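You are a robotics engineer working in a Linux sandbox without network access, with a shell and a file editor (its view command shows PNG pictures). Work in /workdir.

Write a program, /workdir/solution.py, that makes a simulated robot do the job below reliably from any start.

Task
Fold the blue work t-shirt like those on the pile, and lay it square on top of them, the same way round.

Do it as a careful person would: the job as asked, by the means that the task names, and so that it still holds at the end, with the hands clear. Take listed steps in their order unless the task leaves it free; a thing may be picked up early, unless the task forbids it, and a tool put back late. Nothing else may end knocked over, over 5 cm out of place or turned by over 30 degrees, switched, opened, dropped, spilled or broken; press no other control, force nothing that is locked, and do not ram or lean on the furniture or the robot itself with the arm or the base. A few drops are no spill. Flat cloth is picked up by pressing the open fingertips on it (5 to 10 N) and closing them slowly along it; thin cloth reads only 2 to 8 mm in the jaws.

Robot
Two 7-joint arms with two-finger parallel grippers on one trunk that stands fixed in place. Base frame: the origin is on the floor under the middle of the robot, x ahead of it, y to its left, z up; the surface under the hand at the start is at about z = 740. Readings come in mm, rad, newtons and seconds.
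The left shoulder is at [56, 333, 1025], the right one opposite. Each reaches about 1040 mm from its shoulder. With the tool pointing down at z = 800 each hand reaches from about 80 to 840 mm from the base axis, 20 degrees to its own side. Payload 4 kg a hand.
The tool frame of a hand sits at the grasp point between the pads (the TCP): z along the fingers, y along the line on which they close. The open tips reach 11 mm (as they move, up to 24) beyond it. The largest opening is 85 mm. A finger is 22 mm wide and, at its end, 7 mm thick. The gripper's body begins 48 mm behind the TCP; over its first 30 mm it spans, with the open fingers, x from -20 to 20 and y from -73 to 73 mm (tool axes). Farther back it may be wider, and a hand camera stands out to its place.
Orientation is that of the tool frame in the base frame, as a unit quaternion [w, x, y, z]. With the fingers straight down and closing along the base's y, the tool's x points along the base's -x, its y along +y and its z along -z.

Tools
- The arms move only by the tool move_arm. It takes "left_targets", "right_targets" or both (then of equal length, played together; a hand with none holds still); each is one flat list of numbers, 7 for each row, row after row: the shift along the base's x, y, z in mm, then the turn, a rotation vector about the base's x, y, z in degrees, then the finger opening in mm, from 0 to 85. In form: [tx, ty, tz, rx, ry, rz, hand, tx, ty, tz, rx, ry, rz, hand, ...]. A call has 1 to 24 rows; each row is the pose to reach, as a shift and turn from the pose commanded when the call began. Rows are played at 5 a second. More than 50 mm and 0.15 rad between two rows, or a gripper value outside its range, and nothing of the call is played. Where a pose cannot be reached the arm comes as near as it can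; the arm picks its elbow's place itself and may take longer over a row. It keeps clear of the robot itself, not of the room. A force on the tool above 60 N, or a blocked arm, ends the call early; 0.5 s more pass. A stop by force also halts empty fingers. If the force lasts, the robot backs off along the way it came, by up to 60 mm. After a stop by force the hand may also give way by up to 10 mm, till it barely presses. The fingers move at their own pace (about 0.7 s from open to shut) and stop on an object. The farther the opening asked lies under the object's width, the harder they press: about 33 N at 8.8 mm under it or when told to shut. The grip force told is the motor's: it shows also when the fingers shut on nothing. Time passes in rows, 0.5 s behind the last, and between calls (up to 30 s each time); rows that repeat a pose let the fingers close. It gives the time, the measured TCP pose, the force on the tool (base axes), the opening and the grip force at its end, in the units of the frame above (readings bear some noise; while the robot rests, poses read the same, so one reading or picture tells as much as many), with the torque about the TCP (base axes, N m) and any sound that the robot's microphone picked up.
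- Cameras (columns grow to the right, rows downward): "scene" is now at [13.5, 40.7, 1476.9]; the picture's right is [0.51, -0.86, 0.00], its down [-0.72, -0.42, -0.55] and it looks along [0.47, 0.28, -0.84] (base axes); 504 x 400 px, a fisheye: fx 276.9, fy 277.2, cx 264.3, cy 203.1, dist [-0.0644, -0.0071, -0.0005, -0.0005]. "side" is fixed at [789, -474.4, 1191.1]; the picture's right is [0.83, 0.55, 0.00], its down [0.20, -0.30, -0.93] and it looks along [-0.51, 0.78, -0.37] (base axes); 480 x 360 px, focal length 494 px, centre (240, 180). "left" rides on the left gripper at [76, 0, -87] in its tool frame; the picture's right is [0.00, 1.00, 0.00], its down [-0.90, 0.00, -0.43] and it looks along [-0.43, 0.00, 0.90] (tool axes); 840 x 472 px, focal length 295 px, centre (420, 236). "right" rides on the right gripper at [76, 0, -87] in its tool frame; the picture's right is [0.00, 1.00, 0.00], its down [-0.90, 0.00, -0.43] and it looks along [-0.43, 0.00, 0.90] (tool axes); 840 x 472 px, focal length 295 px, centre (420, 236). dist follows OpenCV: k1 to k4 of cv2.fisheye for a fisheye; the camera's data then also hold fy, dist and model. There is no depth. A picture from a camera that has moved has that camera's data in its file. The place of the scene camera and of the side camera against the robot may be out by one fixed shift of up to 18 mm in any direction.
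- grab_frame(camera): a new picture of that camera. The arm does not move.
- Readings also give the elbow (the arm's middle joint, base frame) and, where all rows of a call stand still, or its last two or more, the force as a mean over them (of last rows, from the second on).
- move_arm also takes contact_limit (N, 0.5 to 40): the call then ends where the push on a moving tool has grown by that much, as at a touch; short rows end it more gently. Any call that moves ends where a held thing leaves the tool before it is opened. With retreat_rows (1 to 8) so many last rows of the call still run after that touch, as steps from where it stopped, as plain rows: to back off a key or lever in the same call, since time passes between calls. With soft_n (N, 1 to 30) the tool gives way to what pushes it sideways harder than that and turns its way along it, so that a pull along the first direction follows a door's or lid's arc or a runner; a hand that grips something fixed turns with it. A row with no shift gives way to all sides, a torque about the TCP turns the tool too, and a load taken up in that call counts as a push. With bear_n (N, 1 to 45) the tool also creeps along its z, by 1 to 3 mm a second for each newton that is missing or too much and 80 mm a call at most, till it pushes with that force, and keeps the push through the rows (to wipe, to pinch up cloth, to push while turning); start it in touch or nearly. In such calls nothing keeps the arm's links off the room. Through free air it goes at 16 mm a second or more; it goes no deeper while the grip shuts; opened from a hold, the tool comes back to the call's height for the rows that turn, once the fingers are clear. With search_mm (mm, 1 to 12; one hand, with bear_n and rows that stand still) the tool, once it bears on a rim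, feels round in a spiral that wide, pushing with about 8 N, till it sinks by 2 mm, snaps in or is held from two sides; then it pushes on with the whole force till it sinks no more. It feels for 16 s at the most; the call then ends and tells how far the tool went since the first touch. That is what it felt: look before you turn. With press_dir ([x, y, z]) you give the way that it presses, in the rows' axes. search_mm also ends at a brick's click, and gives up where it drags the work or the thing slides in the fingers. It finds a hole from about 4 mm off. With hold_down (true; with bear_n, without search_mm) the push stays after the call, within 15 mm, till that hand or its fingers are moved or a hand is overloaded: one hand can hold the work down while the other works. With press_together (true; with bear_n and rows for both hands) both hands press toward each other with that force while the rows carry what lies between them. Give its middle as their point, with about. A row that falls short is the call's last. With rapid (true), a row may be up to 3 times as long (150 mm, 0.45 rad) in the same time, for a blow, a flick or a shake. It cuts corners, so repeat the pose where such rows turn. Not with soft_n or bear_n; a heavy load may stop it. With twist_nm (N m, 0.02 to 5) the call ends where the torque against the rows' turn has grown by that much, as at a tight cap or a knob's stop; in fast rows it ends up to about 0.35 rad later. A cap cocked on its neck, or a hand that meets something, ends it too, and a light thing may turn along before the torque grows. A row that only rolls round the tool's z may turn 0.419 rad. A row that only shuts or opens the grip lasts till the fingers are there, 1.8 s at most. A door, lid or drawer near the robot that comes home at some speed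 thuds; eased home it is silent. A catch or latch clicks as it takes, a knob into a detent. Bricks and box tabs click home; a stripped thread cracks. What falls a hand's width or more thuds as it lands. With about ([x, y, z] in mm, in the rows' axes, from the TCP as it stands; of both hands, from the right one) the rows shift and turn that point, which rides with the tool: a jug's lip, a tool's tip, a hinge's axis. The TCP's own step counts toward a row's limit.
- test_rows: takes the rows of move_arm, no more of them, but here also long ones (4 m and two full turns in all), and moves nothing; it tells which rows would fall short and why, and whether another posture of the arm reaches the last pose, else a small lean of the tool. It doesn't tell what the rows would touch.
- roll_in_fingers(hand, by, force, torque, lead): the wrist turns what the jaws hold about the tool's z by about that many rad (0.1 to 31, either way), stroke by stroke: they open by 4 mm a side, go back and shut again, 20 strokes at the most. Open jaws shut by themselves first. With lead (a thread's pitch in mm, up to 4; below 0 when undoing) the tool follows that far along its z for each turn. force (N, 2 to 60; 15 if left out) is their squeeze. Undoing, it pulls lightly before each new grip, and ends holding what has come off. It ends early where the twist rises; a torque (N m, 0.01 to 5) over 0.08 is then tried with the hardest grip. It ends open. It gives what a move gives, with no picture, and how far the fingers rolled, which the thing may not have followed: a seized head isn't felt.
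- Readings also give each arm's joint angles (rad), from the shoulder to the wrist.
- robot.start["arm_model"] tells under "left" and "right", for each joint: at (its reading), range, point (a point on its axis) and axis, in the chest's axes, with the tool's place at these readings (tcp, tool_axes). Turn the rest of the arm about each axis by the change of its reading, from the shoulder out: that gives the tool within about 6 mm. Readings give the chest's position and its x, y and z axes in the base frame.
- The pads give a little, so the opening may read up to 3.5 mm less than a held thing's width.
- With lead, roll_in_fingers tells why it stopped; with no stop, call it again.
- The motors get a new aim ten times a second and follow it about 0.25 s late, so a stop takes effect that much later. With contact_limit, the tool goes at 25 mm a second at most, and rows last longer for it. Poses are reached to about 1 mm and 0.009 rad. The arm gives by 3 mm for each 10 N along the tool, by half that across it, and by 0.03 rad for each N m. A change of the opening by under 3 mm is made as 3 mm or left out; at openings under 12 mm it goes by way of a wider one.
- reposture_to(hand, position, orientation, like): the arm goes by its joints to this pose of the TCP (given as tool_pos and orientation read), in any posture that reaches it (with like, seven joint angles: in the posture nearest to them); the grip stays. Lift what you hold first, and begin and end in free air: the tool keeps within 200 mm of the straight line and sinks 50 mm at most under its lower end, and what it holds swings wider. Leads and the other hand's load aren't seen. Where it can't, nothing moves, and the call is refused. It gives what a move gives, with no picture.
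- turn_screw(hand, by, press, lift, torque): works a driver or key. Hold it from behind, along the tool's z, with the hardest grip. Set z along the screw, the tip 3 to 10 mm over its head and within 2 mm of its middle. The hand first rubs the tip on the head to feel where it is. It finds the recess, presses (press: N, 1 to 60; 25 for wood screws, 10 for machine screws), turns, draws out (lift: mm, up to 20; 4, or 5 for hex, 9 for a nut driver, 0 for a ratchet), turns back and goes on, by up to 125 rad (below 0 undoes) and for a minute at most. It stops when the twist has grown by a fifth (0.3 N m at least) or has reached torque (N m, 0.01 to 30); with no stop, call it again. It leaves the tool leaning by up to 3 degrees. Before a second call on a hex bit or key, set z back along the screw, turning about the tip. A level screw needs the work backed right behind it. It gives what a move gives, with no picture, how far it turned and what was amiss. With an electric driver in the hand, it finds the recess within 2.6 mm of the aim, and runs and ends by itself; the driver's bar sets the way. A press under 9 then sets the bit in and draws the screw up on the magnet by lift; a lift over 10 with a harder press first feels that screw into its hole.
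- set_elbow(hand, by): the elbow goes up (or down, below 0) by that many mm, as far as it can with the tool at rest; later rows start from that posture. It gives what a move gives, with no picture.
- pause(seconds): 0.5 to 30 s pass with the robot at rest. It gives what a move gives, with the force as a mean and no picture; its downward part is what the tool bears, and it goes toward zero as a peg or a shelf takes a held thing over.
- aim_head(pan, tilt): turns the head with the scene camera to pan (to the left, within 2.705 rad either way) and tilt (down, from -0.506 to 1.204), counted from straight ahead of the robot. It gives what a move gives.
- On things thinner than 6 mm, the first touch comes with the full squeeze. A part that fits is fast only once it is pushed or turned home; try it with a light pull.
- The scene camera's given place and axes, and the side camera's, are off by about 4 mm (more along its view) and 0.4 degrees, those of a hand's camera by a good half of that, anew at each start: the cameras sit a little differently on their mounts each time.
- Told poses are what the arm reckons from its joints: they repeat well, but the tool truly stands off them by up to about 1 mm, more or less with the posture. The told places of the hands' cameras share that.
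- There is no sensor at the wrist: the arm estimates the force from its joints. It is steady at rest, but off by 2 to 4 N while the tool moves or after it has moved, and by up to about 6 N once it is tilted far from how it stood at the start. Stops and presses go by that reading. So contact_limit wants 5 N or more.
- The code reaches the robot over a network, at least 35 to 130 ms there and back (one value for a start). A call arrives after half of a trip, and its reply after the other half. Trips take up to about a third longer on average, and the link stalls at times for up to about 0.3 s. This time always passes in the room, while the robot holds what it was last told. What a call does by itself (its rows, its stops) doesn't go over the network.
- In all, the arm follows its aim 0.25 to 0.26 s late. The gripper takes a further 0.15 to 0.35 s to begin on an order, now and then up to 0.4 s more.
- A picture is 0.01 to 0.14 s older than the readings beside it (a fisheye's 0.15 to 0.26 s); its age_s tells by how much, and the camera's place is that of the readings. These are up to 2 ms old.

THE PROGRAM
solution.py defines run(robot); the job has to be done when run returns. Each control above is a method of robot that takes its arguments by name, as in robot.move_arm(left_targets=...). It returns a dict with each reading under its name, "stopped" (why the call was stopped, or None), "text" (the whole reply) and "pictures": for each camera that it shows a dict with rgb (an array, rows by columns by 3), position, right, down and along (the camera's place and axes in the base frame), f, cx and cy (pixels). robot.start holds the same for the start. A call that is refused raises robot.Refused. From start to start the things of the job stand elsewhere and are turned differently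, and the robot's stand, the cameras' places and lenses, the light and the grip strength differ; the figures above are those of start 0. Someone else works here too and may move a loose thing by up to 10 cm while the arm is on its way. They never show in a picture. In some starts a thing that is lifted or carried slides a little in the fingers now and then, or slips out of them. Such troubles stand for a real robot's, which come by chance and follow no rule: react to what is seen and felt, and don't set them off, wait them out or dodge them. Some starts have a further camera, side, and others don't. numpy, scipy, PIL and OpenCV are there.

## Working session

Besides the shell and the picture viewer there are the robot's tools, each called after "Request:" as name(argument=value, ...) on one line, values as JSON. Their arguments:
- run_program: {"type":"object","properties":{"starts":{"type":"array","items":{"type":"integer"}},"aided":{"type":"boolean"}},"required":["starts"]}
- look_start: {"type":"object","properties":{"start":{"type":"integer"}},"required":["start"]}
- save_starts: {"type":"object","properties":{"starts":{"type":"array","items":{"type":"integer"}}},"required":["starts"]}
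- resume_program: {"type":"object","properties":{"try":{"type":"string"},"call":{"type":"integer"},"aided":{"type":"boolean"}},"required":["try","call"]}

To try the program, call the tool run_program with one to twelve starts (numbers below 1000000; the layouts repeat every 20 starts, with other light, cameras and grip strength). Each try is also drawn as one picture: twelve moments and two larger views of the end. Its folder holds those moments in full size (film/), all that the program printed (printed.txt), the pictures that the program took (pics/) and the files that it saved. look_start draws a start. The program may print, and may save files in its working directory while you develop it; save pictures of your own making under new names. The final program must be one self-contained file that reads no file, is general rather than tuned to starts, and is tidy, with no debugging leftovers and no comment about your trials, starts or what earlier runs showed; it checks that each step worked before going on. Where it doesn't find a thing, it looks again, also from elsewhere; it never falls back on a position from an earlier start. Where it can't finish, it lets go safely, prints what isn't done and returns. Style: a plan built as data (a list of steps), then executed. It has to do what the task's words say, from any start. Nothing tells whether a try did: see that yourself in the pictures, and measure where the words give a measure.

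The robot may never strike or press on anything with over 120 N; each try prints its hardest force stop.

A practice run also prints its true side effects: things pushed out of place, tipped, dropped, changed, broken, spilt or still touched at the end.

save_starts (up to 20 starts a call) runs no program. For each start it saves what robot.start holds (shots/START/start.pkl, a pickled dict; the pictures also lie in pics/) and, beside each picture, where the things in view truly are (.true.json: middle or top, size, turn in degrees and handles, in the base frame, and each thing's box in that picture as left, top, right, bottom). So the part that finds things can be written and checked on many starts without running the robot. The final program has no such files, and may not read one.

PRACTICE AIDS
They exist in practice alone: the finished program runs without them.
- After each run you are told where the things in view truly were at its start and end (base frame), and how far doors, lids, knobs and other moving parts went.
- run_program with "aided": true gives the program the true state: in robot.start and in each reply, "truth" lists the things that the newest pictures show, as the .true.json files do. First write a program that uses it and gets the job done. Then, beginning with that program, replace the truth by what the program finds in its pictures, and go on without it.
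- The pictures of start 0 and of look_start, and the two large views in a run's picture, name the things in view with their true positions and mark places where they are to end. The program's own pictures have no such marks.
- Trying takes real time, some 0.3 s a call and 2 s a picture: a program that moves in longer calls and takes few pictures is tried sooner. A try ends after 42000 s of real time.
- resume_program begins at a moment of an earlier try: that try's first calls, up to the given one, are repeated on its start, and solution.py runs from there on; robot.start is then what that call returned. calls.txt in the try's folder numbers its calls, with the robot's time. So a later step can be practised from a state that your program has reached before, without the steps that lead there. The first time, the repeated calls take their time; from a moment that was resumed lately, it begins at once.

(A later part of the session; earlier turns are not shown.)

```bash
cd /workdir && wc -l src/*.py && cat src/a_base.py
```

```text
  293 src/a_base.py
  119 src/b_vision.py
  487 src/c_steps.py
   46 src/dev_tail.py
   13 src/t_survey.py
   10 src/variants.py
  968 total
"""Fold the crumpled t-shirt like those on the pile and lay it on top of them.

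The shirt is opened by its sleeves, laid out face down by its hem, folded in at
the sides and in half, turned on the table, and carried by its fold to the pile,
where it comes down face up.

Places are those of the fingertips in the base frame, in mm. Angles are in degrees.
"""
from collections import Counter, namedtuple

import cv2
import numpy as np
from scipy import ndimage
from scipy.spatial.transform import Rotation

HANDS = ("left", "right")
SIDE = {"left": 1, "right": -1}

# The robot.
SHOULDER = {"left": np.array([60.0, 330, 1025]), "right": np.array([60.0, -330, 1025])}
UPPER_ARM, FOREARM, HAND = 421.0, 314.0, 332.0
TIP = 22.0                  # from the TCP to the ends of nearly shut fingers
NEAREST_X = 230.0           # a low hand comes no closer to the trunk than this
EASY_POSTURE = [0, 0.4, 0, 1.4, 0, 1.3, 0]
TOOL_DOWN = Rotation.from_quat([1, 0, 0, 0])
NOMINAL_TABLE = 740.0
DOWN = [0, 0, -1]


class Trouble(Exception):
    """A step did not work. If back_to names an earlier step, the work goes on from there."""

    def __init__(self, why, back_to=None):
        super().__init__(why)
        self.back_to = back_to


class Slipped(Trouble):
    """The cloth left a hand that was to hold it."""


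# ------------------------------------------------------------------ geometry

def unit(vector):
    return np.asarray(vector, float) / np.linalg.norm(vector)


def heading(vector):
    return np.degrees(np.arctan2(vector[1], vector[0]))


def toward(angle):
    return np.array([np.cos(np.radians(angle)), np.sin(np.radians(angle))])


def wrapped(angle):
    return (angle + 180) % 360 - 180


def lifted(place, z):
    return np.array([place[0], place[1], z], float)


class Frame:
    """A place and a heading on the table: u runs along the heading, v to its left."""

    def __init__(self, origin, angle):
        self.origin, self.angle = np.array(origin[:2], float), angle
        self.u, self.v = toward(angle), toward(angle + 90)

    def at(self, u, v=0.0):
        return self.origin + np.multiply.outer(u, self.u) + np.multiply.outer(v, self.v)

    def local(self, points):
        return (np.asarray(points)[..., :2] - self.origin) @ np.c_[self.u, self.v]

    def moved(self, u, v=0.0, turn=0.0):
        return Frame(self.at(u, v), self.angle + turn)

    def part_way(self, other, share):
        return Frame(self.origin + share * (other.origin - self.origin), self.angle + share * (other.angle - self.angle))


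def shortening(opening):
    """How far the ends of the fingers fall short of TIP at an opening."""
    return 55 - np.sqrt(57 ** 2 - (opening / 2 - 5) ** 2)


def bearing(hand, place):
    return heading(np.asarray(place)[:2] - SHOULDER[hand][:2])


def distance(hand, place):
    return np.linalg.norm(np.asarray(place)[:2] - SHOULDER[hand][:2])


def needed_lean(hand, tip):
    """The least lean of the tool, away from the shoulder, that lets the arm reach the tip."""
    lean = np.radians(np.arange(-40, 100, 0.25))
    out = distance(hand, tip) - HAND * np.sin(lean)
    up = tip[2] - SHOULDER[hand][2] + HAND * np.cos(lean)
    span = np.hypot(out, up)
    opening = np.arccos(np.clip((span ** 2 + FOREARM ** 2 - UPPER_ARM ** 2) / (2 * span * FOREARM), -1, 1))
    wrist_bend = np.arctan2(up, out) - opening - lean + np.pi / 2
    cost = (0.05 * np.abs(np.degrees(lean)) + np.maximum(span - 700, 0) + np.maximum(300 - span, 0)
            + 300 * np.maximum(np.abs(wrist_bend) - 1.8, 0))
    return np.degrees(lean[np.argmin(cost)])


def leaning(direction, lean):
    """The turn that swings a hanging tool's tip toward a heading."""
    return Rotation.from_rotvec(np.radians(lean) * lifted(toward(direction - 90), 0))


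def natural_pose(hand, tip, yaw):
    """Fingers down, the camera toward yaw, leaning only as far as the reach asks."""
    return leaning(bearing(hand, tip), needed_lean(hand, tip)) * pitched(yaw, 0)


def pitched(yaw, pitch, tilt=0.0):
    """Pitch swings the tip toward yaw; tilt swings it to the left of that, along the line of closing."""
    angles = np.stack(np.broadcast_arrays(yaw, -pitch, tilt), -1)
    return Rotation.from_euler("ZYX", angles, degrees=True) * TOOL_DOWN


def level_pose(hand, tip, yaw, freedom, tilt=0.0):
    """A pose that reaches the tip with both fingertips at one height but for the tilt, and its yaw."""
    yaws, pitches = (grid.ravel() for grid in np.meshgrid(yaw + np.arange(-freedom, freedom + 1, 3.0),
                                                          np.arange(-60, 61, 1.0)))
    poses = pitched(yaws, pitches, tilt)
    span = np.linalg.norm(tip - poses.apply([0, 0, HAND]) - SHOULDER[hand], axis=-1)
    cost = (np.abs(pitches) + np.maximum(np.abs(pitches) - 25, 0) + 0.4 * np.abs(yaws - yaw)
            + 10 * np.maximum(span - 712, 0) + 10 * np.maximum(280 - span, 0))
    best = np.argmin(cost)
    return poses[best], yaws[best]


# -------------------------------------------------------------------- motion

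# A waypoint; what is left out stays. Without a pose the tool takes its natural one.
Way = namedtuple("Way", "tip yaw opening pose", defaults=(None,) * 4)


class Arms:
    """Moves the fingertips through waypoints and keeps track of what they hold."""

    def __init__(self, robot):
        self.robot, self.reading = robot, robot.start
        self.at = {}
        self.holding = set()
        for hand in HANDS:
            tip, pose = self.measured(hand)
            self.at[hand] = Way(tip, heading(pose.apply([1, 0, 0])), min(85.0, self.width(hand)), pose)

    def measured(self, hand):
        w, x, y, z = self.reading[hand + "_orientation"]
        pose = Rotation.from_quat([x, y, z, w])
        return np.array(self.reading[hand + "_tool_pos"], float) + pose.apply([0, 0, TIP]), pose

    def width(self, hand):
        return self.reading[hand + "_grip_width"]

    def squeeze(self, hand):
        return self.reading[hand + "_finger_force"]

    def tip(self, hand):
        return self.at[hand].tip

    def shifted(self, hand, shift):
        return Way(self.tip(hand) + shift, pose=self.at[hand].pose)

    def raised(self, hand, by):
        return Way(self.tip(hand) + [0, 0, by])

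    def _take_measured(self, hand):
        tip, pose = self.measured(hand)
        self.at[hand] = self.at[hand]._replace(tip=tip, pose=pose)

    @staticmethod
    def _leg(hand, start, way):
        """The way from one waypoint to the next, as a function of the share that is done."""
        tip, yaw, opening = (old if new is None else new for old, new in zip(start[:3], way[:3]))
        first = (start.pose * natural_pose(hand, start.tip, start.yaw).inv()).as_rotvec()
        last = np.zeros(3) if way.pose is None else (way.pose * natural_pose(hand, tip, yaw).inv()).as_rotvec()

        def at(share):
            now = [old + share * (new - old) for old, new in zip(start[:3], (np.asarray(tip, float), yaw, opening))]
            extra = Rotation.from_rotvec((1 - share) * first + share * last)
            return Way(*now, extra * natural_pose(hand, now[0], now[1]))
        return at

    def _rows(self, ways, step):
        """Cuts the hands' ways into rows of equal number, none longer than step."""
        rows = {hand: [self.at[hand]] for hand in ways}
        shares = np.linspace(0, 1, 25)
        for i in range(max(map(len, ways.values()))):
            legs = {hand: self._leg(hand, rows[hand][-1], way[min(i, len(way) - 1)]) for hand, way in ways.items()}
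            effort = np.full(len(shares) - 1, 1e-6)
            for leg in legs.values():
                points = [leg(share) for share in shares]
                poses = Rotation.concatenate([point.pose for point in points])
                tcps = np.array([point.tip for point in points]) - poses.apply([0, 0, TIP])
                effort = np.max([effort, (poses[1:] * poses[:-1].inv()).magnitude() / 0.13,
                                 np.linalg.norm(np.diff(tcps, axis=0), axis=1) / step], axis=0)
            done = np.r_[0, np.cumsum(effort)]
            count = max(1, int(np.ceil(done[-1] - 1e-3)))
            for share in np.interp(np.arange(1, count + 1) / count * done[-1], done, shares):
                for hand, leg in legs.items():
                    rows[hand].append(leg(share))
        return {hand: way[1:] for hand, way in rows.items()}

    def _play(self, rows, **options):
        for hand, ways in rows.items():
            now = self.at[hand]
            origin = now.tip - now.pose.apply([0, 0, TIP])
            numbers = [np.r_[way.tip - way.pose.apply([0, 0, TIP]) - origin,
                             (way.pose * now.pose.inv()).as_rotvec(degrees=True),
                             np.clip(way.opening, 0, 85)] for way in ways]
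            options[hand + "_targets"] = np.round(numbers, 3).ravel().tolist()
        self.reading = self.robot.move_arm(**options)
        stopped, missed = self.reading["stopped"], 0.0
        for hand, ways in rows.items():
            self.at[hand] = ways[-1]
            off = np.linalg.norm(self.measured(hand)[0] - ways[-1].tip)
            if stopped or "bear_n" in options or off > 12:
                self._take_measured(hand)
            missed = max(missed, off)
        lost = {hand for hand in self.holding if self.width(hand) < 0.4}
        if lost:
            self.holding -= lost
            raise Slipped("the cloth slipped from the %s hand" % " and the ".join(sorted(lost)))
        if "contact_limit" not in options and (stopped or missed > 40):
            raise Trouble("an arm did not get through (%s)" % (stopped or "%.0f mm short" % missed))
        return bool(stopped)

    def move(self, ways, step=45.0, rest=0, **options):
        """Plays the hands' waypoints together. Tells whether a touch ended the move."""
        rows = self._rows({hand: way if isinstance(way, list) else [way] for hand, way in ways.items()}, step)
        rows = {hand: way + way[-1:] * rest for hand, way in rows.items()}
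        return any(self._play({hand: way[i:i + 24] for hand, way in rows.items()}, **options)
                   for i in range(0, max(map(len, rows.values())), 24))

    def set_fingers(self, hands, opening, **options):
        if opening > 0:
            self.holding -= set(hands)
        self._play({hand: [self.at[hand]._replace(opening=opening)] for hand in hands}, **options)

    def press(self, hands, force):
        """Lets fingertips that are close over a surface sink till they bear on it."""
        self._play({hand: [self.at[hand]] * 3 for hand in hands}, bear_n=force, press_dir=DOWN)

    def sweep_shut(self, shifts, force):
        """Shuts the pressing fingers slowly while each hand goes by its shift."""
        rows = {}
        for hand, shift in shifts.items():
            now = self.at[hand]
            rows[hand] = [now._replace(opening=(1 - share) * now.opening, tip=now.tip + lifted(
                share * shift, shortening(now.opening) - shortening((1 - share) * now.opening)))
                for share in np.minimum(np.arange(1, 9) / 5, 1)]
        self._play(rows, bear_n=force, press_dir=DOWN)

    def touch_down(self, hand, lowest):
        """Lowers the hand till it touches. Tells whether it did."""
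        return self.move({hand: self.shifted(hand, [0, 0, lowest - self.tip(hand)[2]])}, step=10, contact_limit=5)

    def unwind(self, hand, way):
        """Brings an empty hand to a waypoint by its joints, into an easy posture."""
        pose = natural_pose(hand, way.tip, way.yaw) if way.pose is None else way.pose
        x, y, z, w = pose.as_quat().tolist()
        self.reading = self.robot.reposture_to(hand=hand, position=(way.tip - pose.apply([0, 0, TIP])).tolist(),
                                               orientation=[w, x, y, z], like=EASY_POSTURE)
        self.at[hand] = self.at[hand]._replace(yaw=way.yaw)
        self._take_measured(hand)

    def is_wound_up(self, hand):
        joints = self.reading[hand + "_joint angles"]
        return max(abs(joints[0]), abs(joints[2]), abs(joints[4])) > 2 or joints[1] < -0.6

    def picture(self, camera):
        return self.robot.grab_frame(camera=camera)["pictures"][camera]


def parked(hand):
    return Way(lifted(SHOULDER[hand][:2] + 430 * toward(40 * SIDE[hand]), 1100), 0)


def looking(y, pitch):
    """The right hand high over the table, with its camera facing down."""
    pose = pitched(0, pitch)
    wrist = SHOULDER["right"] + [260, np.clip(y - SHOULDER["right"][1], -400, 400), 505]
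    return Way(wrist + pose.apply([0, 0, HAND]), 0, 85, pose)
```

```bash
cd /workdir && cat src/b_vision.py
```

```text
# -------------------------------------------------------------------- vision

CELL = 2.0
GRID = np.stack(np.meshgrid(np.arange(100, 1100, CELL), np.arange(-1200, 1000, CELL), indexing="ij"), -1)
LAST_FREE_ROW = 280         # below this row of a hand's picture come its fingers


def cell_of(points):
    cells = np.round((np.asarray(points)[..., :2] - GRID[0, 0]) / CELL).astype(int)
    return tuple(np.moveaxis(np.clip(cells, 0, np.array(GRID.shape[:2]) - 1), -1, 0))


def filled(polygon):
    mask = np.zeros(GRID.shape[:2], np.uint8)
    return cv2.fillPoly(mask, [np.int32(np.stack(cell_of(polygon)[::-1], -1))], 1) > 0


def grown(mask, by):
    return ndimage.distance_transform_edt(~mask) * CELL <= by


def blobs(mask, least_area):
    """The connected parts of a mask, the largest first."""
    labels, _ = ndimage.label(mask)
    areas = np.bincount(labels.ravel())[1:] * CELL ** 2
    return [labels == i + 1 for i in np.argsort(-areas) if areas[i] >= least_area]


class TopView:
    """Pictures laid flat on one level and joined into a map."""

    def __init__(self, pictures, level):
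        self.eyes = np.array([picture["position"] for picture in pictures], float)
        self.level = level
        self.rgb = np.zeros(GRID.shape[:2] + (3,), np.float32)
        best = np.zeros(GRID.shape[:2])
        for picture in pictures:
            rays = np.dstack([GRID, np.full(best.shape, level)]) - picture["position"]
            depth = np.maximum(rays @ picture["along"], 1)
            column = picture["cx"] + picture["f"] * (rays @ picture["right"]) / depth
            row = picture["cy"] + picture["f"] * (rays @ picture["down"]) / depth
            rgb = np.float32(picture["rgb"])
            margin = np.min([column, rgb.shape[1] - 1 - column, row, LAST_FREE_ROW - row], axis=0)
            better = margin > best
            self.rgb[better] = cv2.remap(rgb, np.float32(column), np.float32(row), cv2.INTER_LINEAR)[better]
            best = np.maximum(best, margin)
        self.seen = best > 0
        red, green, blue = np.moveaxis(self.rgb, -1, 0)
        self.warmth = (red - blue) / (red + blue + 20)
        dye = ndimage.binary_opening((self.warmth < -0.12) & (blue > green))
        self.cloth = ndimage.binary_fill_holes(dye)
        self.logo = self.cloth & ~dye & (green > 1.5 * np.median(green[dye] if dye.any() else 0))

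    def hidden_by(self, corners, top):
        """What a block with these corners, standing on the map's level, covers in it."""
        tops = [eye[:2] + (corners - eye[:2]) * (eye[2] - self.level) / (eye[2] - top) for eye in self.eyes]
        return filled(cv2.convexHull(np.float32(np.vstack([corners, *tops])))[:, 0])

    def surface_around(self, mask):
        """The stretch of bare top, of one colour, that a thing lies on, with the thing."""
        ring = grown(mask, 40) & ~grown(self.cloth, 10) & self.seen
        hue = self.rgb[..., 0] / (self.rgb[..., 1] + 10)
        alike = self.seen
        for colour, spread in ((self.warmth, 0.07), (hue, 0.12)):
            alike = alike & (np.abs(colour - np.median(colour[ring])) < spread)
        top = blobs(ndimage.binary_opening(alike | grown(mask, 20), iterations=3), 0)[0]
        return ~np.any(blobs(~top, 2500), axis=0)


Box = namedtuple("Box", "frame length width")


class Shape:
    """A piece of cloth as seen from above."""

    def __init__(self, mask):
        self.mask, self.points = mask, GRID[mask]
        self.centre = self.points.mean(axis=0)
        self.depth = ndimage.distance_transform_edt(mask) * CELL

    def farthest(self, angle, inset=0.0):
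        """The point farthest along a heading of those that lie at least inset inside."""
        points = GRID[self.depth > inset]
        along = points @ toward(angle)
        return points[along > along.max() - CELL].mean(axis=0)

    def reach(self, origins, direction):
        """How far the cloth goes on from each origin in a direction."""
        inside = self.mask[cell_of(np.asarray(origins)[..., None, :] + np.outer(np.arange(800), direction))]
        return np.argmin(inside, axis=-1).astype(float)

    def corners(self, angle, inset=0.0):
        """The left and the right corner, as seen along a heading, of the end that lies the other way."""
        for _ in range(2):
            left, right = self.farthest(angle + 135), self.farthest(angle - 135)
            angle = heading(left - right) - 90
        return self.farthest(angle + 135, inset), self.farthest(angle - 135, inset)

    def collar(self, angle):
        """The middle between the two tips of the collar at the end toward a heading, or None."""
        hull = cv2.approxPolyDP(cv2.convexHull(np.float32(self.points)), 3, True)[:, 0]
        gap = ndimage.distance_transform_edt(~self.mask) * CELL
        found = [(a + b) / 2 for a, b in zip(hull, np.roll(hull, -1, axis=0))
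                 if 125 < np.linalg.norm(b - a) < 195 and abs(wrapped(heading(b - a) - 90 - angle)) < 25
                 and gap[cell_of((a + b) / 2)] >= 6]
        return max(found, key=lambda point: point @ toward(angle), default=None)

    def box(self, frame):
        """The rectangle of a folded shirt around a rough frame; it takes in the collar's tips."""
        along = np.arange(-100, 101, 10.0)
        for _ in range(3):
            left, right = (self.reach(frame.at(along), side * frame.v) for side in (1, -1))
            front, back = (self.reach(frame.at(0, along), side * frame.u) for side in (1, -1))
            slope = np.mean([np.median(edge[10:] - edge[:-10]) for edge in (left, -right, back)]) / 100
            front, back, left, right = front.max(), np.median(back), np.median(left), np.median(right)
            frame = Frame(frame.at((front - back) / 2, (left - right) / 2), frame.angle + np.degrees(slope))
        return Box(frame, front + back, left + right)
```

```bash
cd /workdir && cat src/c_steps.py
```

```text
# ------------------------------------------------------------------ handwork

Grip = namedtuple("Grip", "place yaw tilt", defaults=(0.0,))


class Job:
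    """What is known of the table, and the moves that the steps are made of."""

    def __init__(self, robot):
        self.arms = Arms(robot)
        self.table = NOMINAL_TABLE
        self.open_x = 500.0         # hands move sideways only nearer than this
        self.near = self.far = self.left = self.right = self.middle = self.room = None
        self.pile = self.pile_home = self.pile_top = None
        self.view = self.shirt = None
        self.heading = 0.0          # from the shirt's hem or fold toward its collar

    def way_out(self, hand):
        x, y, z = self.arms.tip(hand)
        ways = [Way(np.array([x, y, max(z, self.table + 120)]))]
        return ways + [Way(np.array([self.open_x, y, max(z, self.table + 220)]))] * int(x > self.open_x)

    def way_in(self, hand, place, yaw, opening):
        ways = self.way_out(hand)
        if np.linalg.norm(self.arms.tip(hand)[:2] - place) < 200:
            ways = ways[:1]
        elif place[0] > self.open_x:
            ways.append(Way(np.array([self.open_x, place[1], self.table + 220]), yaw, opening))
        return ways + [Way(lifted(place, self.table + 120), yaw, opening)]

    def take_pictures(self, y):
        """Two pictures from high over the table, of its near and of its far half."""
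        arms, pictures = self.arms, []
        ends = {"left": parked("left"), "right": looking(y, 10)}
        arms.move({hand: self.way_out(hand) + [end] for hand, end in ends.items()})
        for hand, end in ends.items():
            if arms.is_wound_up(hand):
                arms.unwind(hand, end)
        pictures.append(arms.picture("right"))
        arms.move({"right": looking(y, 28)})
        return pictures + [arms.picture("right")]

    def see_shirt(self):
        for y in self.middle + np.array([-60, -260, 140]):
            view = TopView(self.take_pictures(y), self.table + 5)
            frame, length, width = self.pile
            corners = frame.at(np.array([-1, -1, 1, 1]) * (length / 2 + 12) + 6,
                               np.array([-1, 1, 1, -1]) * (width / 2 + 10))
            found = blobs(view.cloth & ~view.hidden_by(corners, self.pile_top), 15000)
            if found:
                self.view, self.shirt = view, Shape(found[0])
                return self.shirt
        raise Trouble("the shirt is not to be seen")

    def see_pile(self, frame, top):
        """The outline of the pile around a rough frame."""
        for y in frame.origin[1] + np.array([0, 80]):
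            view = TopView(self.take_pictures(y), top - 10)
            for mask in blobs(view.cloth, 50000):
                if mask[cell_of(frame.origin)]:
                    self.view = view
                    return Shape(mask).box(frame)
        raise Trouble("the pile is not to be seen")

    def is_unmoved(self, hand, place):
        """Whether the hand's camera sees the cloth around a place as it was at the last look."""
        before, now = self.view.cloth, TopView([self.arms.picture(hand)], self.view.level)
        around = (np.linalg.norm(GRID - place, axis=-1) < 55) & now.seen & ~(grown(before, 14) & grown(~before, 14))
        return (before != now.cloth)[around].sum() <= 0.3 * around.sum()

    def set_down(self, grips, opening, freedom=45, thickness=0.0, force=7, check=True):
        """Brings the open fingertips down on places and presses them on."""
        arms, ends = self.arms, {}
        for hand, grip in grips.items():
            tip = lifted(grip.place, self.table + thickness + 7 - shortening(opening))
            pose, yaw = (level_pose(hand, tip, grip.yaw, freedom, grip.tilt) if freedom
                         else (natural_pose(hand, tip, grip.yaw), grip.yaw))
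            sag = np.abs(pose.as_matrix()[2, :2]) @ [11, opening / 2 + 3]
            ends[hand] = Way(tip + [0, 0, sag], yaw, opening, pose)
        arms.move({hand: self.way_in(hand, end.tip[:2], end.yaw, opening) for hand, end in ends.items()})
        if check and not all(self.is_unmoved(hand, grip.place) for hand, grip in grips.items()):
            raise Trouble("the shirt has been moved")
        arms.move({hand: [end._replace(tip=end.tip + [0, 0, 25]), end] for hand, end in ends.items()})
        arms.press(grips, force)

    def feel_height(self, place, about):
        arms = self.arms
        arms.move({"right": self.way_in("right", place, 0, 36) + [Way(lifted(place, about + 22))]})
        if not arms.touch_down("right", self.table - 30):
            raise Trouble("the hand found nothing under it")
        arms.press(["right"], 5)
        return arms.tip("right")[2]

    def take_hold(self, hands):
        """Notes which of the shut hands have cloth in them, and gives the others."""
        empty = [hand for hand in hands if self.arms.width(hand) < (1.2 if self.arms.squeeze(hand) > 12 else 2.0)]
        self.arms.holding |= set(hands) - set(empty)
        return empty

    def pinch(self, grips, opening=38, freedom=45):
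        """Presses the open fingertips on the cloth and closes them along it."""
        for attempt in range(3):
            self.set_down(grips, opening + 12 * attempt, freedom, check=attempt == 0)
            self.arms.sweep_shut({hand: np.zeros(2) for hand in grips}, 7)
            empty = self.take_hold(grips)
            if not empty:
                return
            self.arms.set_fingers(empty, opening)
            grips = {hand: Grip(grips[hand].place + 9 * unit(self.shirt.centre - grips[hand].place), grips[hand].yaw)
                     for hand in empty}
        raise Trouble("the cloth did not come into the fingers")

    def release(self, hands, opening=34, brush=(0, 0), aside=(0, 0)):
        """Opens the fingers, brushes along the cloth, rises and steps aside."""
        self.arms.set_fingers(hands, opening)
        self.arms.move({hand: [Way(self.arms.tip(hand) + lifted(shift, z)) for shift, z in
                               ((brush, 0), (brush, 85), (aside, 120))] for hand in hands})

    def carry(self, path, half, yaws=None, **options):
        """Moves both hands, side by side and half apart from its middle, along (frame, z) pairs."""
        self.arms.move({hand: [Way(lifted(frame.at(0, SIDE[hand] * half), z), yaws and frame.angle + yaws[hand])
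                               for frame, z in path] for hand in HANDS}, **options)

    def fold_over(self, targets, height=20, **leaving):
        """Takes what the hands hold over in an arch to the targets, and lets go."""
        ways = {}
        for hand, target in targets.items():
            start, end = self.arms.tip(hand), lifted(target, self.table + height)
            rise = np.array([0, 0, 8 + 0.38 * np.linalg.norm(end - start)])
            ways[hand] = [Way(start + share * (end - start) + up * rise)
                          for share, up in ((0.1, 0.32), (0.5, 1), (0.88, 0.36), (1, 0))]
        self.arms.move(ways, step=32)
        self.release(targets, **leaving)

    def slide(self, grips, start, end, opening):
        """Presses the fingertips on the cloth and slides it from one frame to another."""
        arms = self.arms
        self.set_down(grips, opening, freedom=0, thickness=5, force=5)
        frames = [start.part_way(end, share) for share in np.linspace(0, 1, 7)[1:]]
        arms.move({hand: [Way(lifted(frame.at(*start.local(grip.place)), arms.tip(hand)[2]),
                              grip.yaw + frame.angle - start.angle) for frame in frames]
                   for hand, grip in grips.items()}, step=28, bear_n=5, press_dir=DOWN)
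        arms.move({hand: arms.raised(hand, 90) for hand in grips})

    def push_pile(self, shift):
        """Pushes the pile that far to its left (or right) with the sides of the open fingers."""
        arms, side = self.arms, np.sign(shift)
        frame, _, width = self.pile

        def beside(v):
            tip = lifted(frame.at(0, v), self.table - 2)
            return Way(tip, frame.angle - 90, 85, level_pose("right", tip, frame.angle - 90, 0)[0])
        start = -side * (width / 2 + 20)
        overhang = -side * beside(start).pose.apply([0, 0, 1])[:2] @ frame.v
        entry = beside(start - side * 50 * max(overhang, 0))
        arms.move({"right": self.way_in("right", entry.tip[:2], entry.yaw, 85)
                   + [entry._replace(tip=lifted(entry.tip, self.pile_top + 20))]})
        arms.touch_down("right", self.table - 2)
        if arms.tip("right")[2] > self.table + 8:
            raise Trouble("the fingers did not get down beside the pile")
        arms.move({"right": beside(shift - side * (width / 2 + 11))}, step=14)
        back = lifted(-side * 10 * frame.v, 0)
        arms.move({"right": [arms.shifted("right", back), Way(arms.tip("right") + back + [0, 0, 110])]})
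        self.pile = self.see_pile(frame.moved(0, shift), self.pile_top)

    def let_go(self):
        """Lays down what is still held, over the free table, and takes the hands away."""
        arms, held = self.arms, sorted(self.arms.holding)
        arms.holding.clear()
        if held:
            places = {hand: (self.near + 250, self.middle + SIDE[hand] * 130 * (len(held) - 1)) for hand in held}
            arms.move({hand: [Way(lifted(place, max(arms.tip(hand)[2], self.table + 80))),
                              Way(lifted(place, self.table + 60))] for hand, place in places.items()})
        arms.set_fingers(HANDS, 40)
        arms.move({hand: self.way_out(hand) for hand in HANDS})


# --------------------------------------------------------------------- steps

HANG = 635.0                # from the grips at the hem to the tips of the collar
LONGEST_LAY = 655.0
CORNER_HALF = 130.0
SLEEVE_U = -150.0
OPENING = {"left": [(100, 268, 438), (20, 340, 590), (330, 270, 300), (390, 208, 138), (390, 208, 28)],
           "right": [(100, -152, 438), (20, -230, 550), (350, -260, 250), (440, -265, 150), (455, -265, 80)]}
FOLD = dict(op=46, out=7, tilt=10, press=7, sweep=0, half=100)
RETRIES = 0


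def survey(job):
    """Finds the pile by its print, feels the heights, and maps the free table."""
    arms = job.arms
    ahead = (arms.tip("left")[1] + arms.tip("right")[1]) / 2
    arms.unwind("left", parked("left"))
    arms.unwind("right", looking(ahead, 10))
    for y in ahead + np.array([0, -400, 400]):
        view = TopView(job.take_pictures(y), job.table + 30)
        logos = blobs(grown(view.logo, 10), 4000)
        if logos:
            break
    else:
        raise Trouble("the pile is not to be seen")
    rough = Frame(GRID[logos[0]].mean(axis=0), 0)
    job.pile_top = job.feel_height(rough.origin, job.table + 80)
    job.pile = job.pile_home = job.see_pile(rough, job.pile_top)
    frame, length, width = job.pile
    if not (300 < length < 440 and 220 < width < 340):
        raise Trouble("the pile's outline is not clear")
    job.right = frame.at(np.array([-length / 2, length / 2]), width / 2 + 8)[:, 1].max()
    job.middle = job.right + 330
    heap = job.see_shirt()
    top, rows = Shape(job.view.surface_around(heap.mask)), np.arange(-60, 61, 10.0)
    job.room = top.depth
    job.near, job.far = (heap.centre[0] + way * np.median(top.reach(Frame(heap.centre, 0).at(0, rows), [way, 0]))
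                         for way in (-1, 1))
    job.left = job.middle + np.median(top.reach(Frame((job.near, job.middle), 0).at(np.arange(50, 250, 10.0)), [0, 1]))
    job.middle, job.open_x = (job.left + job.right) / 2, job.near + 400
    bare = Shape(top.mask & ~heap.mask & (GRID[..., 0] < job.open_x))
    job.table = job.feel_height(bare.points[np.argmax(bare.depth[bare.mask])], job.table + 10)
    job.see_shirt()


def open_hem(shirt):
    """The grips at the two corners of the hem, if it lies spread toward the robot."""
    left, right = shirt.corners(0)
    frame, width = Frame((left + right) / 2, heading(left - right) - 90), np.linalg.norm(left - right)
    edge = shirt.reach(frame.at(90, np.linspace(-0.4, 0.4, 15) * width), -frame.u) - 90
    if 340 < width < 500 and np.abs(edge).max() < 60 and abs(frame.angle) < 30:
        return shirt.corners(0, 18)
    return None


def open_by_sleeves(job):
    """Lifts the heap by its two loose ends and draws it out, so that the hem comes to lie in front."""
    heap = job.shirt
    if open_hem(heap):
        return
    angle = heading(np.subtract(*heap.corners(0))) - 90
    job.pinch({"left": Grip(heap.farthest(angle + 150, 17), 0), "right": Grip(heap.farthest(angle - 125, 11), 0)}, 40)
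    origin = np.array([job.near, job.middle, job.table])
    job.arms.move({hand: [job.arms.raised(hand, 180)] + [Way(origin + point) for point in path[:2]]
                   for hand, path in OPENING.items()}, rest=2)
    job.arms.move({hand: [Way(origin + point) for point in path[2:]] for hand, path in OPENING.items()})
    job.release(HANDS, 40)
    if not open_hem(job.see_shirt()):
        raise Trouble("the hem does not lie open")


def landing(job):
    """Where the collar can come down: as far out as the arms reach and the things around allow."""
    u, v = np.array([(0, 270), (-130, 285), (-240, 265), (-290, 235), (-420, 230)], float).T
    best, best_worth = None, 0
    for x in np.arange(min(job.near + LONGEST_LAY, job.far - 20), job.near + 400, -10):
        for y in job.middle + np.arange(-160, 41, 5):
            frame = Frame((x, y), heading((HANG, min(y - job.right - 255, 0))))
            gap = job.room[cell_of(frame.at(np.r_[u, u], np.r_[v, -v]))].min()
            reached = all(distance(hand, frame.at(0, SIDE[hand] * 200)) < 950 for hand in HANDS)
            worth = x + 2 * min(gap, 35) - 0.01 * abs(y - job.middle)
            if reached and gap > 0 and worth > best_worth:
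                best, best_worth = frame, worth
    if best is None:
        raise Trouble("there is no room to lay out the shirt")
    return best


def body(job):
    """The frame of the laid-out shirt, from the middle of its collar, and its length."""
    shirt = job.shirt
    hem, collar = np.mean(shirt.corners(0), axis=0), shirt.collar(0)
    if collar is None:
        rough = Frame(hem, heading(shirt.centre - hem))
        u, v = rough.local(shirt.points).T
        top = u[np.abs(v) < 120].max()
        collar = rough.at(top, v[np.abs(u - top + 110) < 40].mean())
    return Frame(collar, heading(collar - hem)), np.linalg.norm(collar - hem)


def lay_face_down(job):
    """Lifts the shirt by its hem and lays it toward the robot, collar first."""
    corners = open_hem(job.shirt)
    if not corners:
        raise Trouble("the hem does not lie open", back_to=open_by_sleeves)
    job.pinch({hand: Grip(corner, -50 * SIDE[hand]) for hand, corner in zip(HANDS, corners)})
    half = np.clip(np.linalg.norm(np.subtract(*corners)) / 2, 195, 206)
    start, land = Frame(np.mean(corners, axis=0), heading(np.subtract(*corners)) - 90), landing(job)
    job.carry([(start.part_way(land, share), job.table + z) for share, z in ((0.28, 240), (0.7, 575), (1, HANG + 50))],
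              half, rest=5)
    end = (max(job.near + 30, NEAREST_X) - land.origin[0]) / land.u[0]
    pleat = (HANG + end) / 2
    path = [(-5, HANG + 12), (end + 100, 115), (end, 15)]
    if pleat > 15:
        path[1:2] = [(-305 - pleat, HANG - 290 - pleat), (-305, HANG - 290 - 2 * pleat)]
    job.carry([(land.moved(u), job.table + z) for u, z in path], half, step=38)
    job.release(HANDS)
    shirt = job.see_shirt()
    if (job.view.logo & shirt.mask).sum() * CELL ** 2 > 1000:
        raise Trouble("the shirt lies face up")


def fold_in(job, frame, grips, half):
    """Pinches both sides at once and folds them in, one after the other, at half from the middle."""
    job.pinch(grips)
    for hand, grip in grips.items():
        u, v = frame.local(grip.place)
        job.fold_over({hand: frame.at(u, np.sign(v) * (2 * half + 13) - v)}, aside=SIDE[hand] * 150 * frame.v)


def fold_sleeves(job):
    frame, _ = body(job)
    grips = {}
    for hand in HANDS:
        places = GRID[(job.shirt.depth > 22) & (job.room > 60)]
        u, v = frame.local(places).T
        grips[hand] = Grip(places[np.argmax(SIDE[hand] * v - (u - SLEEVE_U) ** 2 / 150)], -20 * SIDE[hand])
    fold_in(job, frame, grips, job.pile.width / 2 + 10)
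    job.see_shirt()


def stretch_out(job):
    """Slides the shoulders away till the body lies straight."""
    frame, length = body(job)
    by = min(HANG + 25 - length, job.far - 15 - frame.origin[0])
    if by < 35:
        return
    hand = min(HANDS, key=lambda hand: distance(hand, frame.at(by - 70)))
    job.slide({hand: Grip(frame.at(-70), bearing(hand, frame.at(by - 70)))}, frame, frame.moved(by), 85)
    job.see_shirt()


def fold_corners(job):
    frame, _ = body(job)
    corners = job.shirt.corners(frame.angle, 20)
    fold_in(job, frame, {hand: Grip(corner, -20 * SIDE[hand]) for hand, corner in zip(HANDS, corners)}, CORNER_HALF)
    job.see_shirt()


def straighten_sides(job):
    """Draws in the sides where they still bulge."""
    for _ in range(3):
        frame, length = body(job)
        along = np.arange(35 - length, -70, 5.0)
        wanted = np.interp(along, [-length, -job.pile.length], [job.pile.width / 2 - 2, job.pile.width / 2 + 6])
        grips, targets = {}, {}
        for hand in HANDS:
            edge = ndimage.uniform_filter1d(job.shirt.reach(frame.at(along), SIDE[hand] * frame.v), 5)
            excess = edge - wanted
            worst = np.argmax(ndimage.gaussian_filter1d(excess, 4))
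            if excess[worst] > 12:
                grips[hand] = Grip(frame.at(along[worst], SIDE[hand] * (edge[worst] - 22)), -20 * SIDE[hand])
                targets[hand] = grips[hand].place - SIDE[hand] * (2 * excess[worst] + 10) * frame.v
        if not grips:
            return
        job.pinch(grips)
        for hand in grips:
            job.fold_over({hand: targets[hand]}, aside=SIDE[hand] * 120 * frame.v)
        job.see_shirt()


def fold_in_half(job):
    """Draws the hem taut toward the robot and folds it up below the collar."""
    frame, length = body(job)
    corners = [corner - 8 * frame.u for corner in job.shirt.corners(frame.angle, 22)]
    job.pinch({hand: Grip(corner, frame.angle - 90) for hand, corner in zip(HANDS, corners)}, freedom=15)
    held = frame.local(np.array(corners))
    drag = np.clip(min(corner[0] for corner in corners) - NEAREST_X, 0, 100)
    frame = frame.moved(-drag)
    job.arms.move({hand: Way(lifted(frame.at(*place), job.table + 14)) for hand, place in zip(HANDS, held)}, step=28)
    fold = job.pile.length - 5
    job.fold_over({hand: frame.at(-2 * fold - u - 17, v) for hand, (u, v) in zip(HANDS, held)}, height=26,
                  brush=45 * frame.u, aside=45 * frame.u)
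    job.heading = frame.angle
    job.see_shirt()


def pack(job):
    return job.shirt.box(Frame(job.shirt.centre, job.heading))


def pile_shift(job):
    """How far the pile has to come to the left for both hands to reach over its far end."""
    frame, length, width = job.pile
    return next(shift for shift in np.arange(0, 600, 10.0)
                if distance("left", frame.at(length / 2 + 25, shift + width / 2 - 28)) < 1005)


def turn_round(job):
    """Turns the folded shirt on the table, a quarter at a time, till its collar lies toward the robot."""
    y = min(job.right + max(255, pile_shift(job) + 215), job.left - 255)
    for goal, left, right in ((Frame((job.near + 250, y), -90), (-115, 90), (95, -90)),
                              (Frame((job.near + 170, y), -180), (-115, -90), (95, 90))):
        if job.heading > goal.angle + 20:
            frame = pack(job).frame
            job.slide({"left": Grip(frame.at(*left), 45), "right": Grip(frame.at(*right), 45)}, frame, goal, 40)
            job.heading = goal.angle
            job.see_shirt()


def bring_pile_near(job):
    shift = pile_shift(job)
    if shift > 0:
        job.push_pile(shift + 10)
        job.see_shirt()


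def take_fold(job):
    """Takes the fold with both hands. Gives the frame between them, facing away from the collar, and the hang."""
    arms, (frame, length, _) = job.arms, pack(job)
    fold, todo, o = frame.moved(-length / 2, turn=180), HANDS, FOLD
    print("pack", frame.origin, frame.angle, length, _)
    for attempt in range(3):
        opening, grips = min(o["op"] + 12 * attempt, 85), {}
        for hand in todo:
            v = SIDE[hand] * o["half"]
            edge = job.shirt.reach(fold.at(-80, v), fold.u) - 80
            grips[hand] = Grip(fold.at(edge + o["out"] - opening / 2, v), fold.angle - 90, -o["tilt"])
        job.set_down(grips, opening, 6, 3 if o["tilt"] else 7, o["press"], check=attempt == 0)
        arms.sweep_shut({hand: -o["sweep"] * (opening / 2 - 3) * fold.u for hand in todo}, o["press"])
        job.take_hold(todo)
        todo = [hand for hand in todo if arms.width(hand) < 3.2]
        if not todo or attempt == 2:
            break
        arms.set_fingers(todo, 40)
    u = np.mean([fold.local(arms.tip(hand))[0] for hand in HANDS])
    return fold.moved(u), length - 14


def lay_on_pile(job):
    """Lifts the folded shirt by its fold and lays it on the pile, collar first and face up."""
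    start, hang = take_fold(job)
    half, yaws = FOLD["half"] + 2, dict.fromkeys(HANDS, -90)
    end = job.pile.frame.moved(7 - hang / 2)
    high = job.pile_top + hang + 34
    over = end.moved(hang + 15)
    job.carry([(start.moved(-10), job.table + 90), (start.moved(-60), job.table + 260), (start.moved(-60), high),
               (over.moved(-10), high), (over, high - 10)], half, yaws, step=40, rest=3)
    job.carry([(over.moved(-3), high - 34), (end.moved(60), job.pile_top + 72), (end, job.pile_top + 15)],
              half, yaws, step=35)
    job.release(HANDS, 40)
    job.pile_top += 20
    job.pile = job.see_pile(job.pile.frame, job.pile_top)


def put_pile_back(job):
    for _ in range(2):
        off = job.pile.frame.local(job.pile_home.frame.origin)[1]
        if abs(off) > 25:
            job.push_pile(off)


PLAN = [
    ("find the pile, the shirt and the free table", survey),
    ("open the shirt by its sleeves", open_by_sleeves),
    ("lay it out face down", lay_face_down),
    ("fold in the sleeves", fold_sleeves),
    ("stretch it out", stretch_out),
    ("fold in the corners of the hem", fold_corners),
    ("straighten the sides", straighten_sides),
    ("fold it in half", fold_in_half),
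    ("turn it round on the table", turn_round),
    ("bring the pile within reach", bring_pile_near),
    ("lay the shirt on the pile", lay_on_pile),
    ("put the pile back in its place", put_pile_back),
]


def run(robot):
    job, setbacks, index, upset = Job(robot), Counter(), 0, False
    steps = [step for _, step in PLAN]
    while index < len(PLAN):
        name, step = PLAN[index]
        print("step:", name)
        try:
            if upset and index > 0:
                job.see_shirt()
            step(job)
            index, upset = index + 1, False
        except (Trouble, robot.Refused) as trouble:
            print("trouble:", trouble)
            setbacks[name] += 1
            job.let_go()
            if setbacks[name] > RETRIES or sum(setbacks.values()) > 2:
                print("not done:", "; ".join(name for name, _ in PLAN[index:]))
                return
            index, upset = steps.index(getattr(trouble, "back_to", None) or step), True
    print("done")
```

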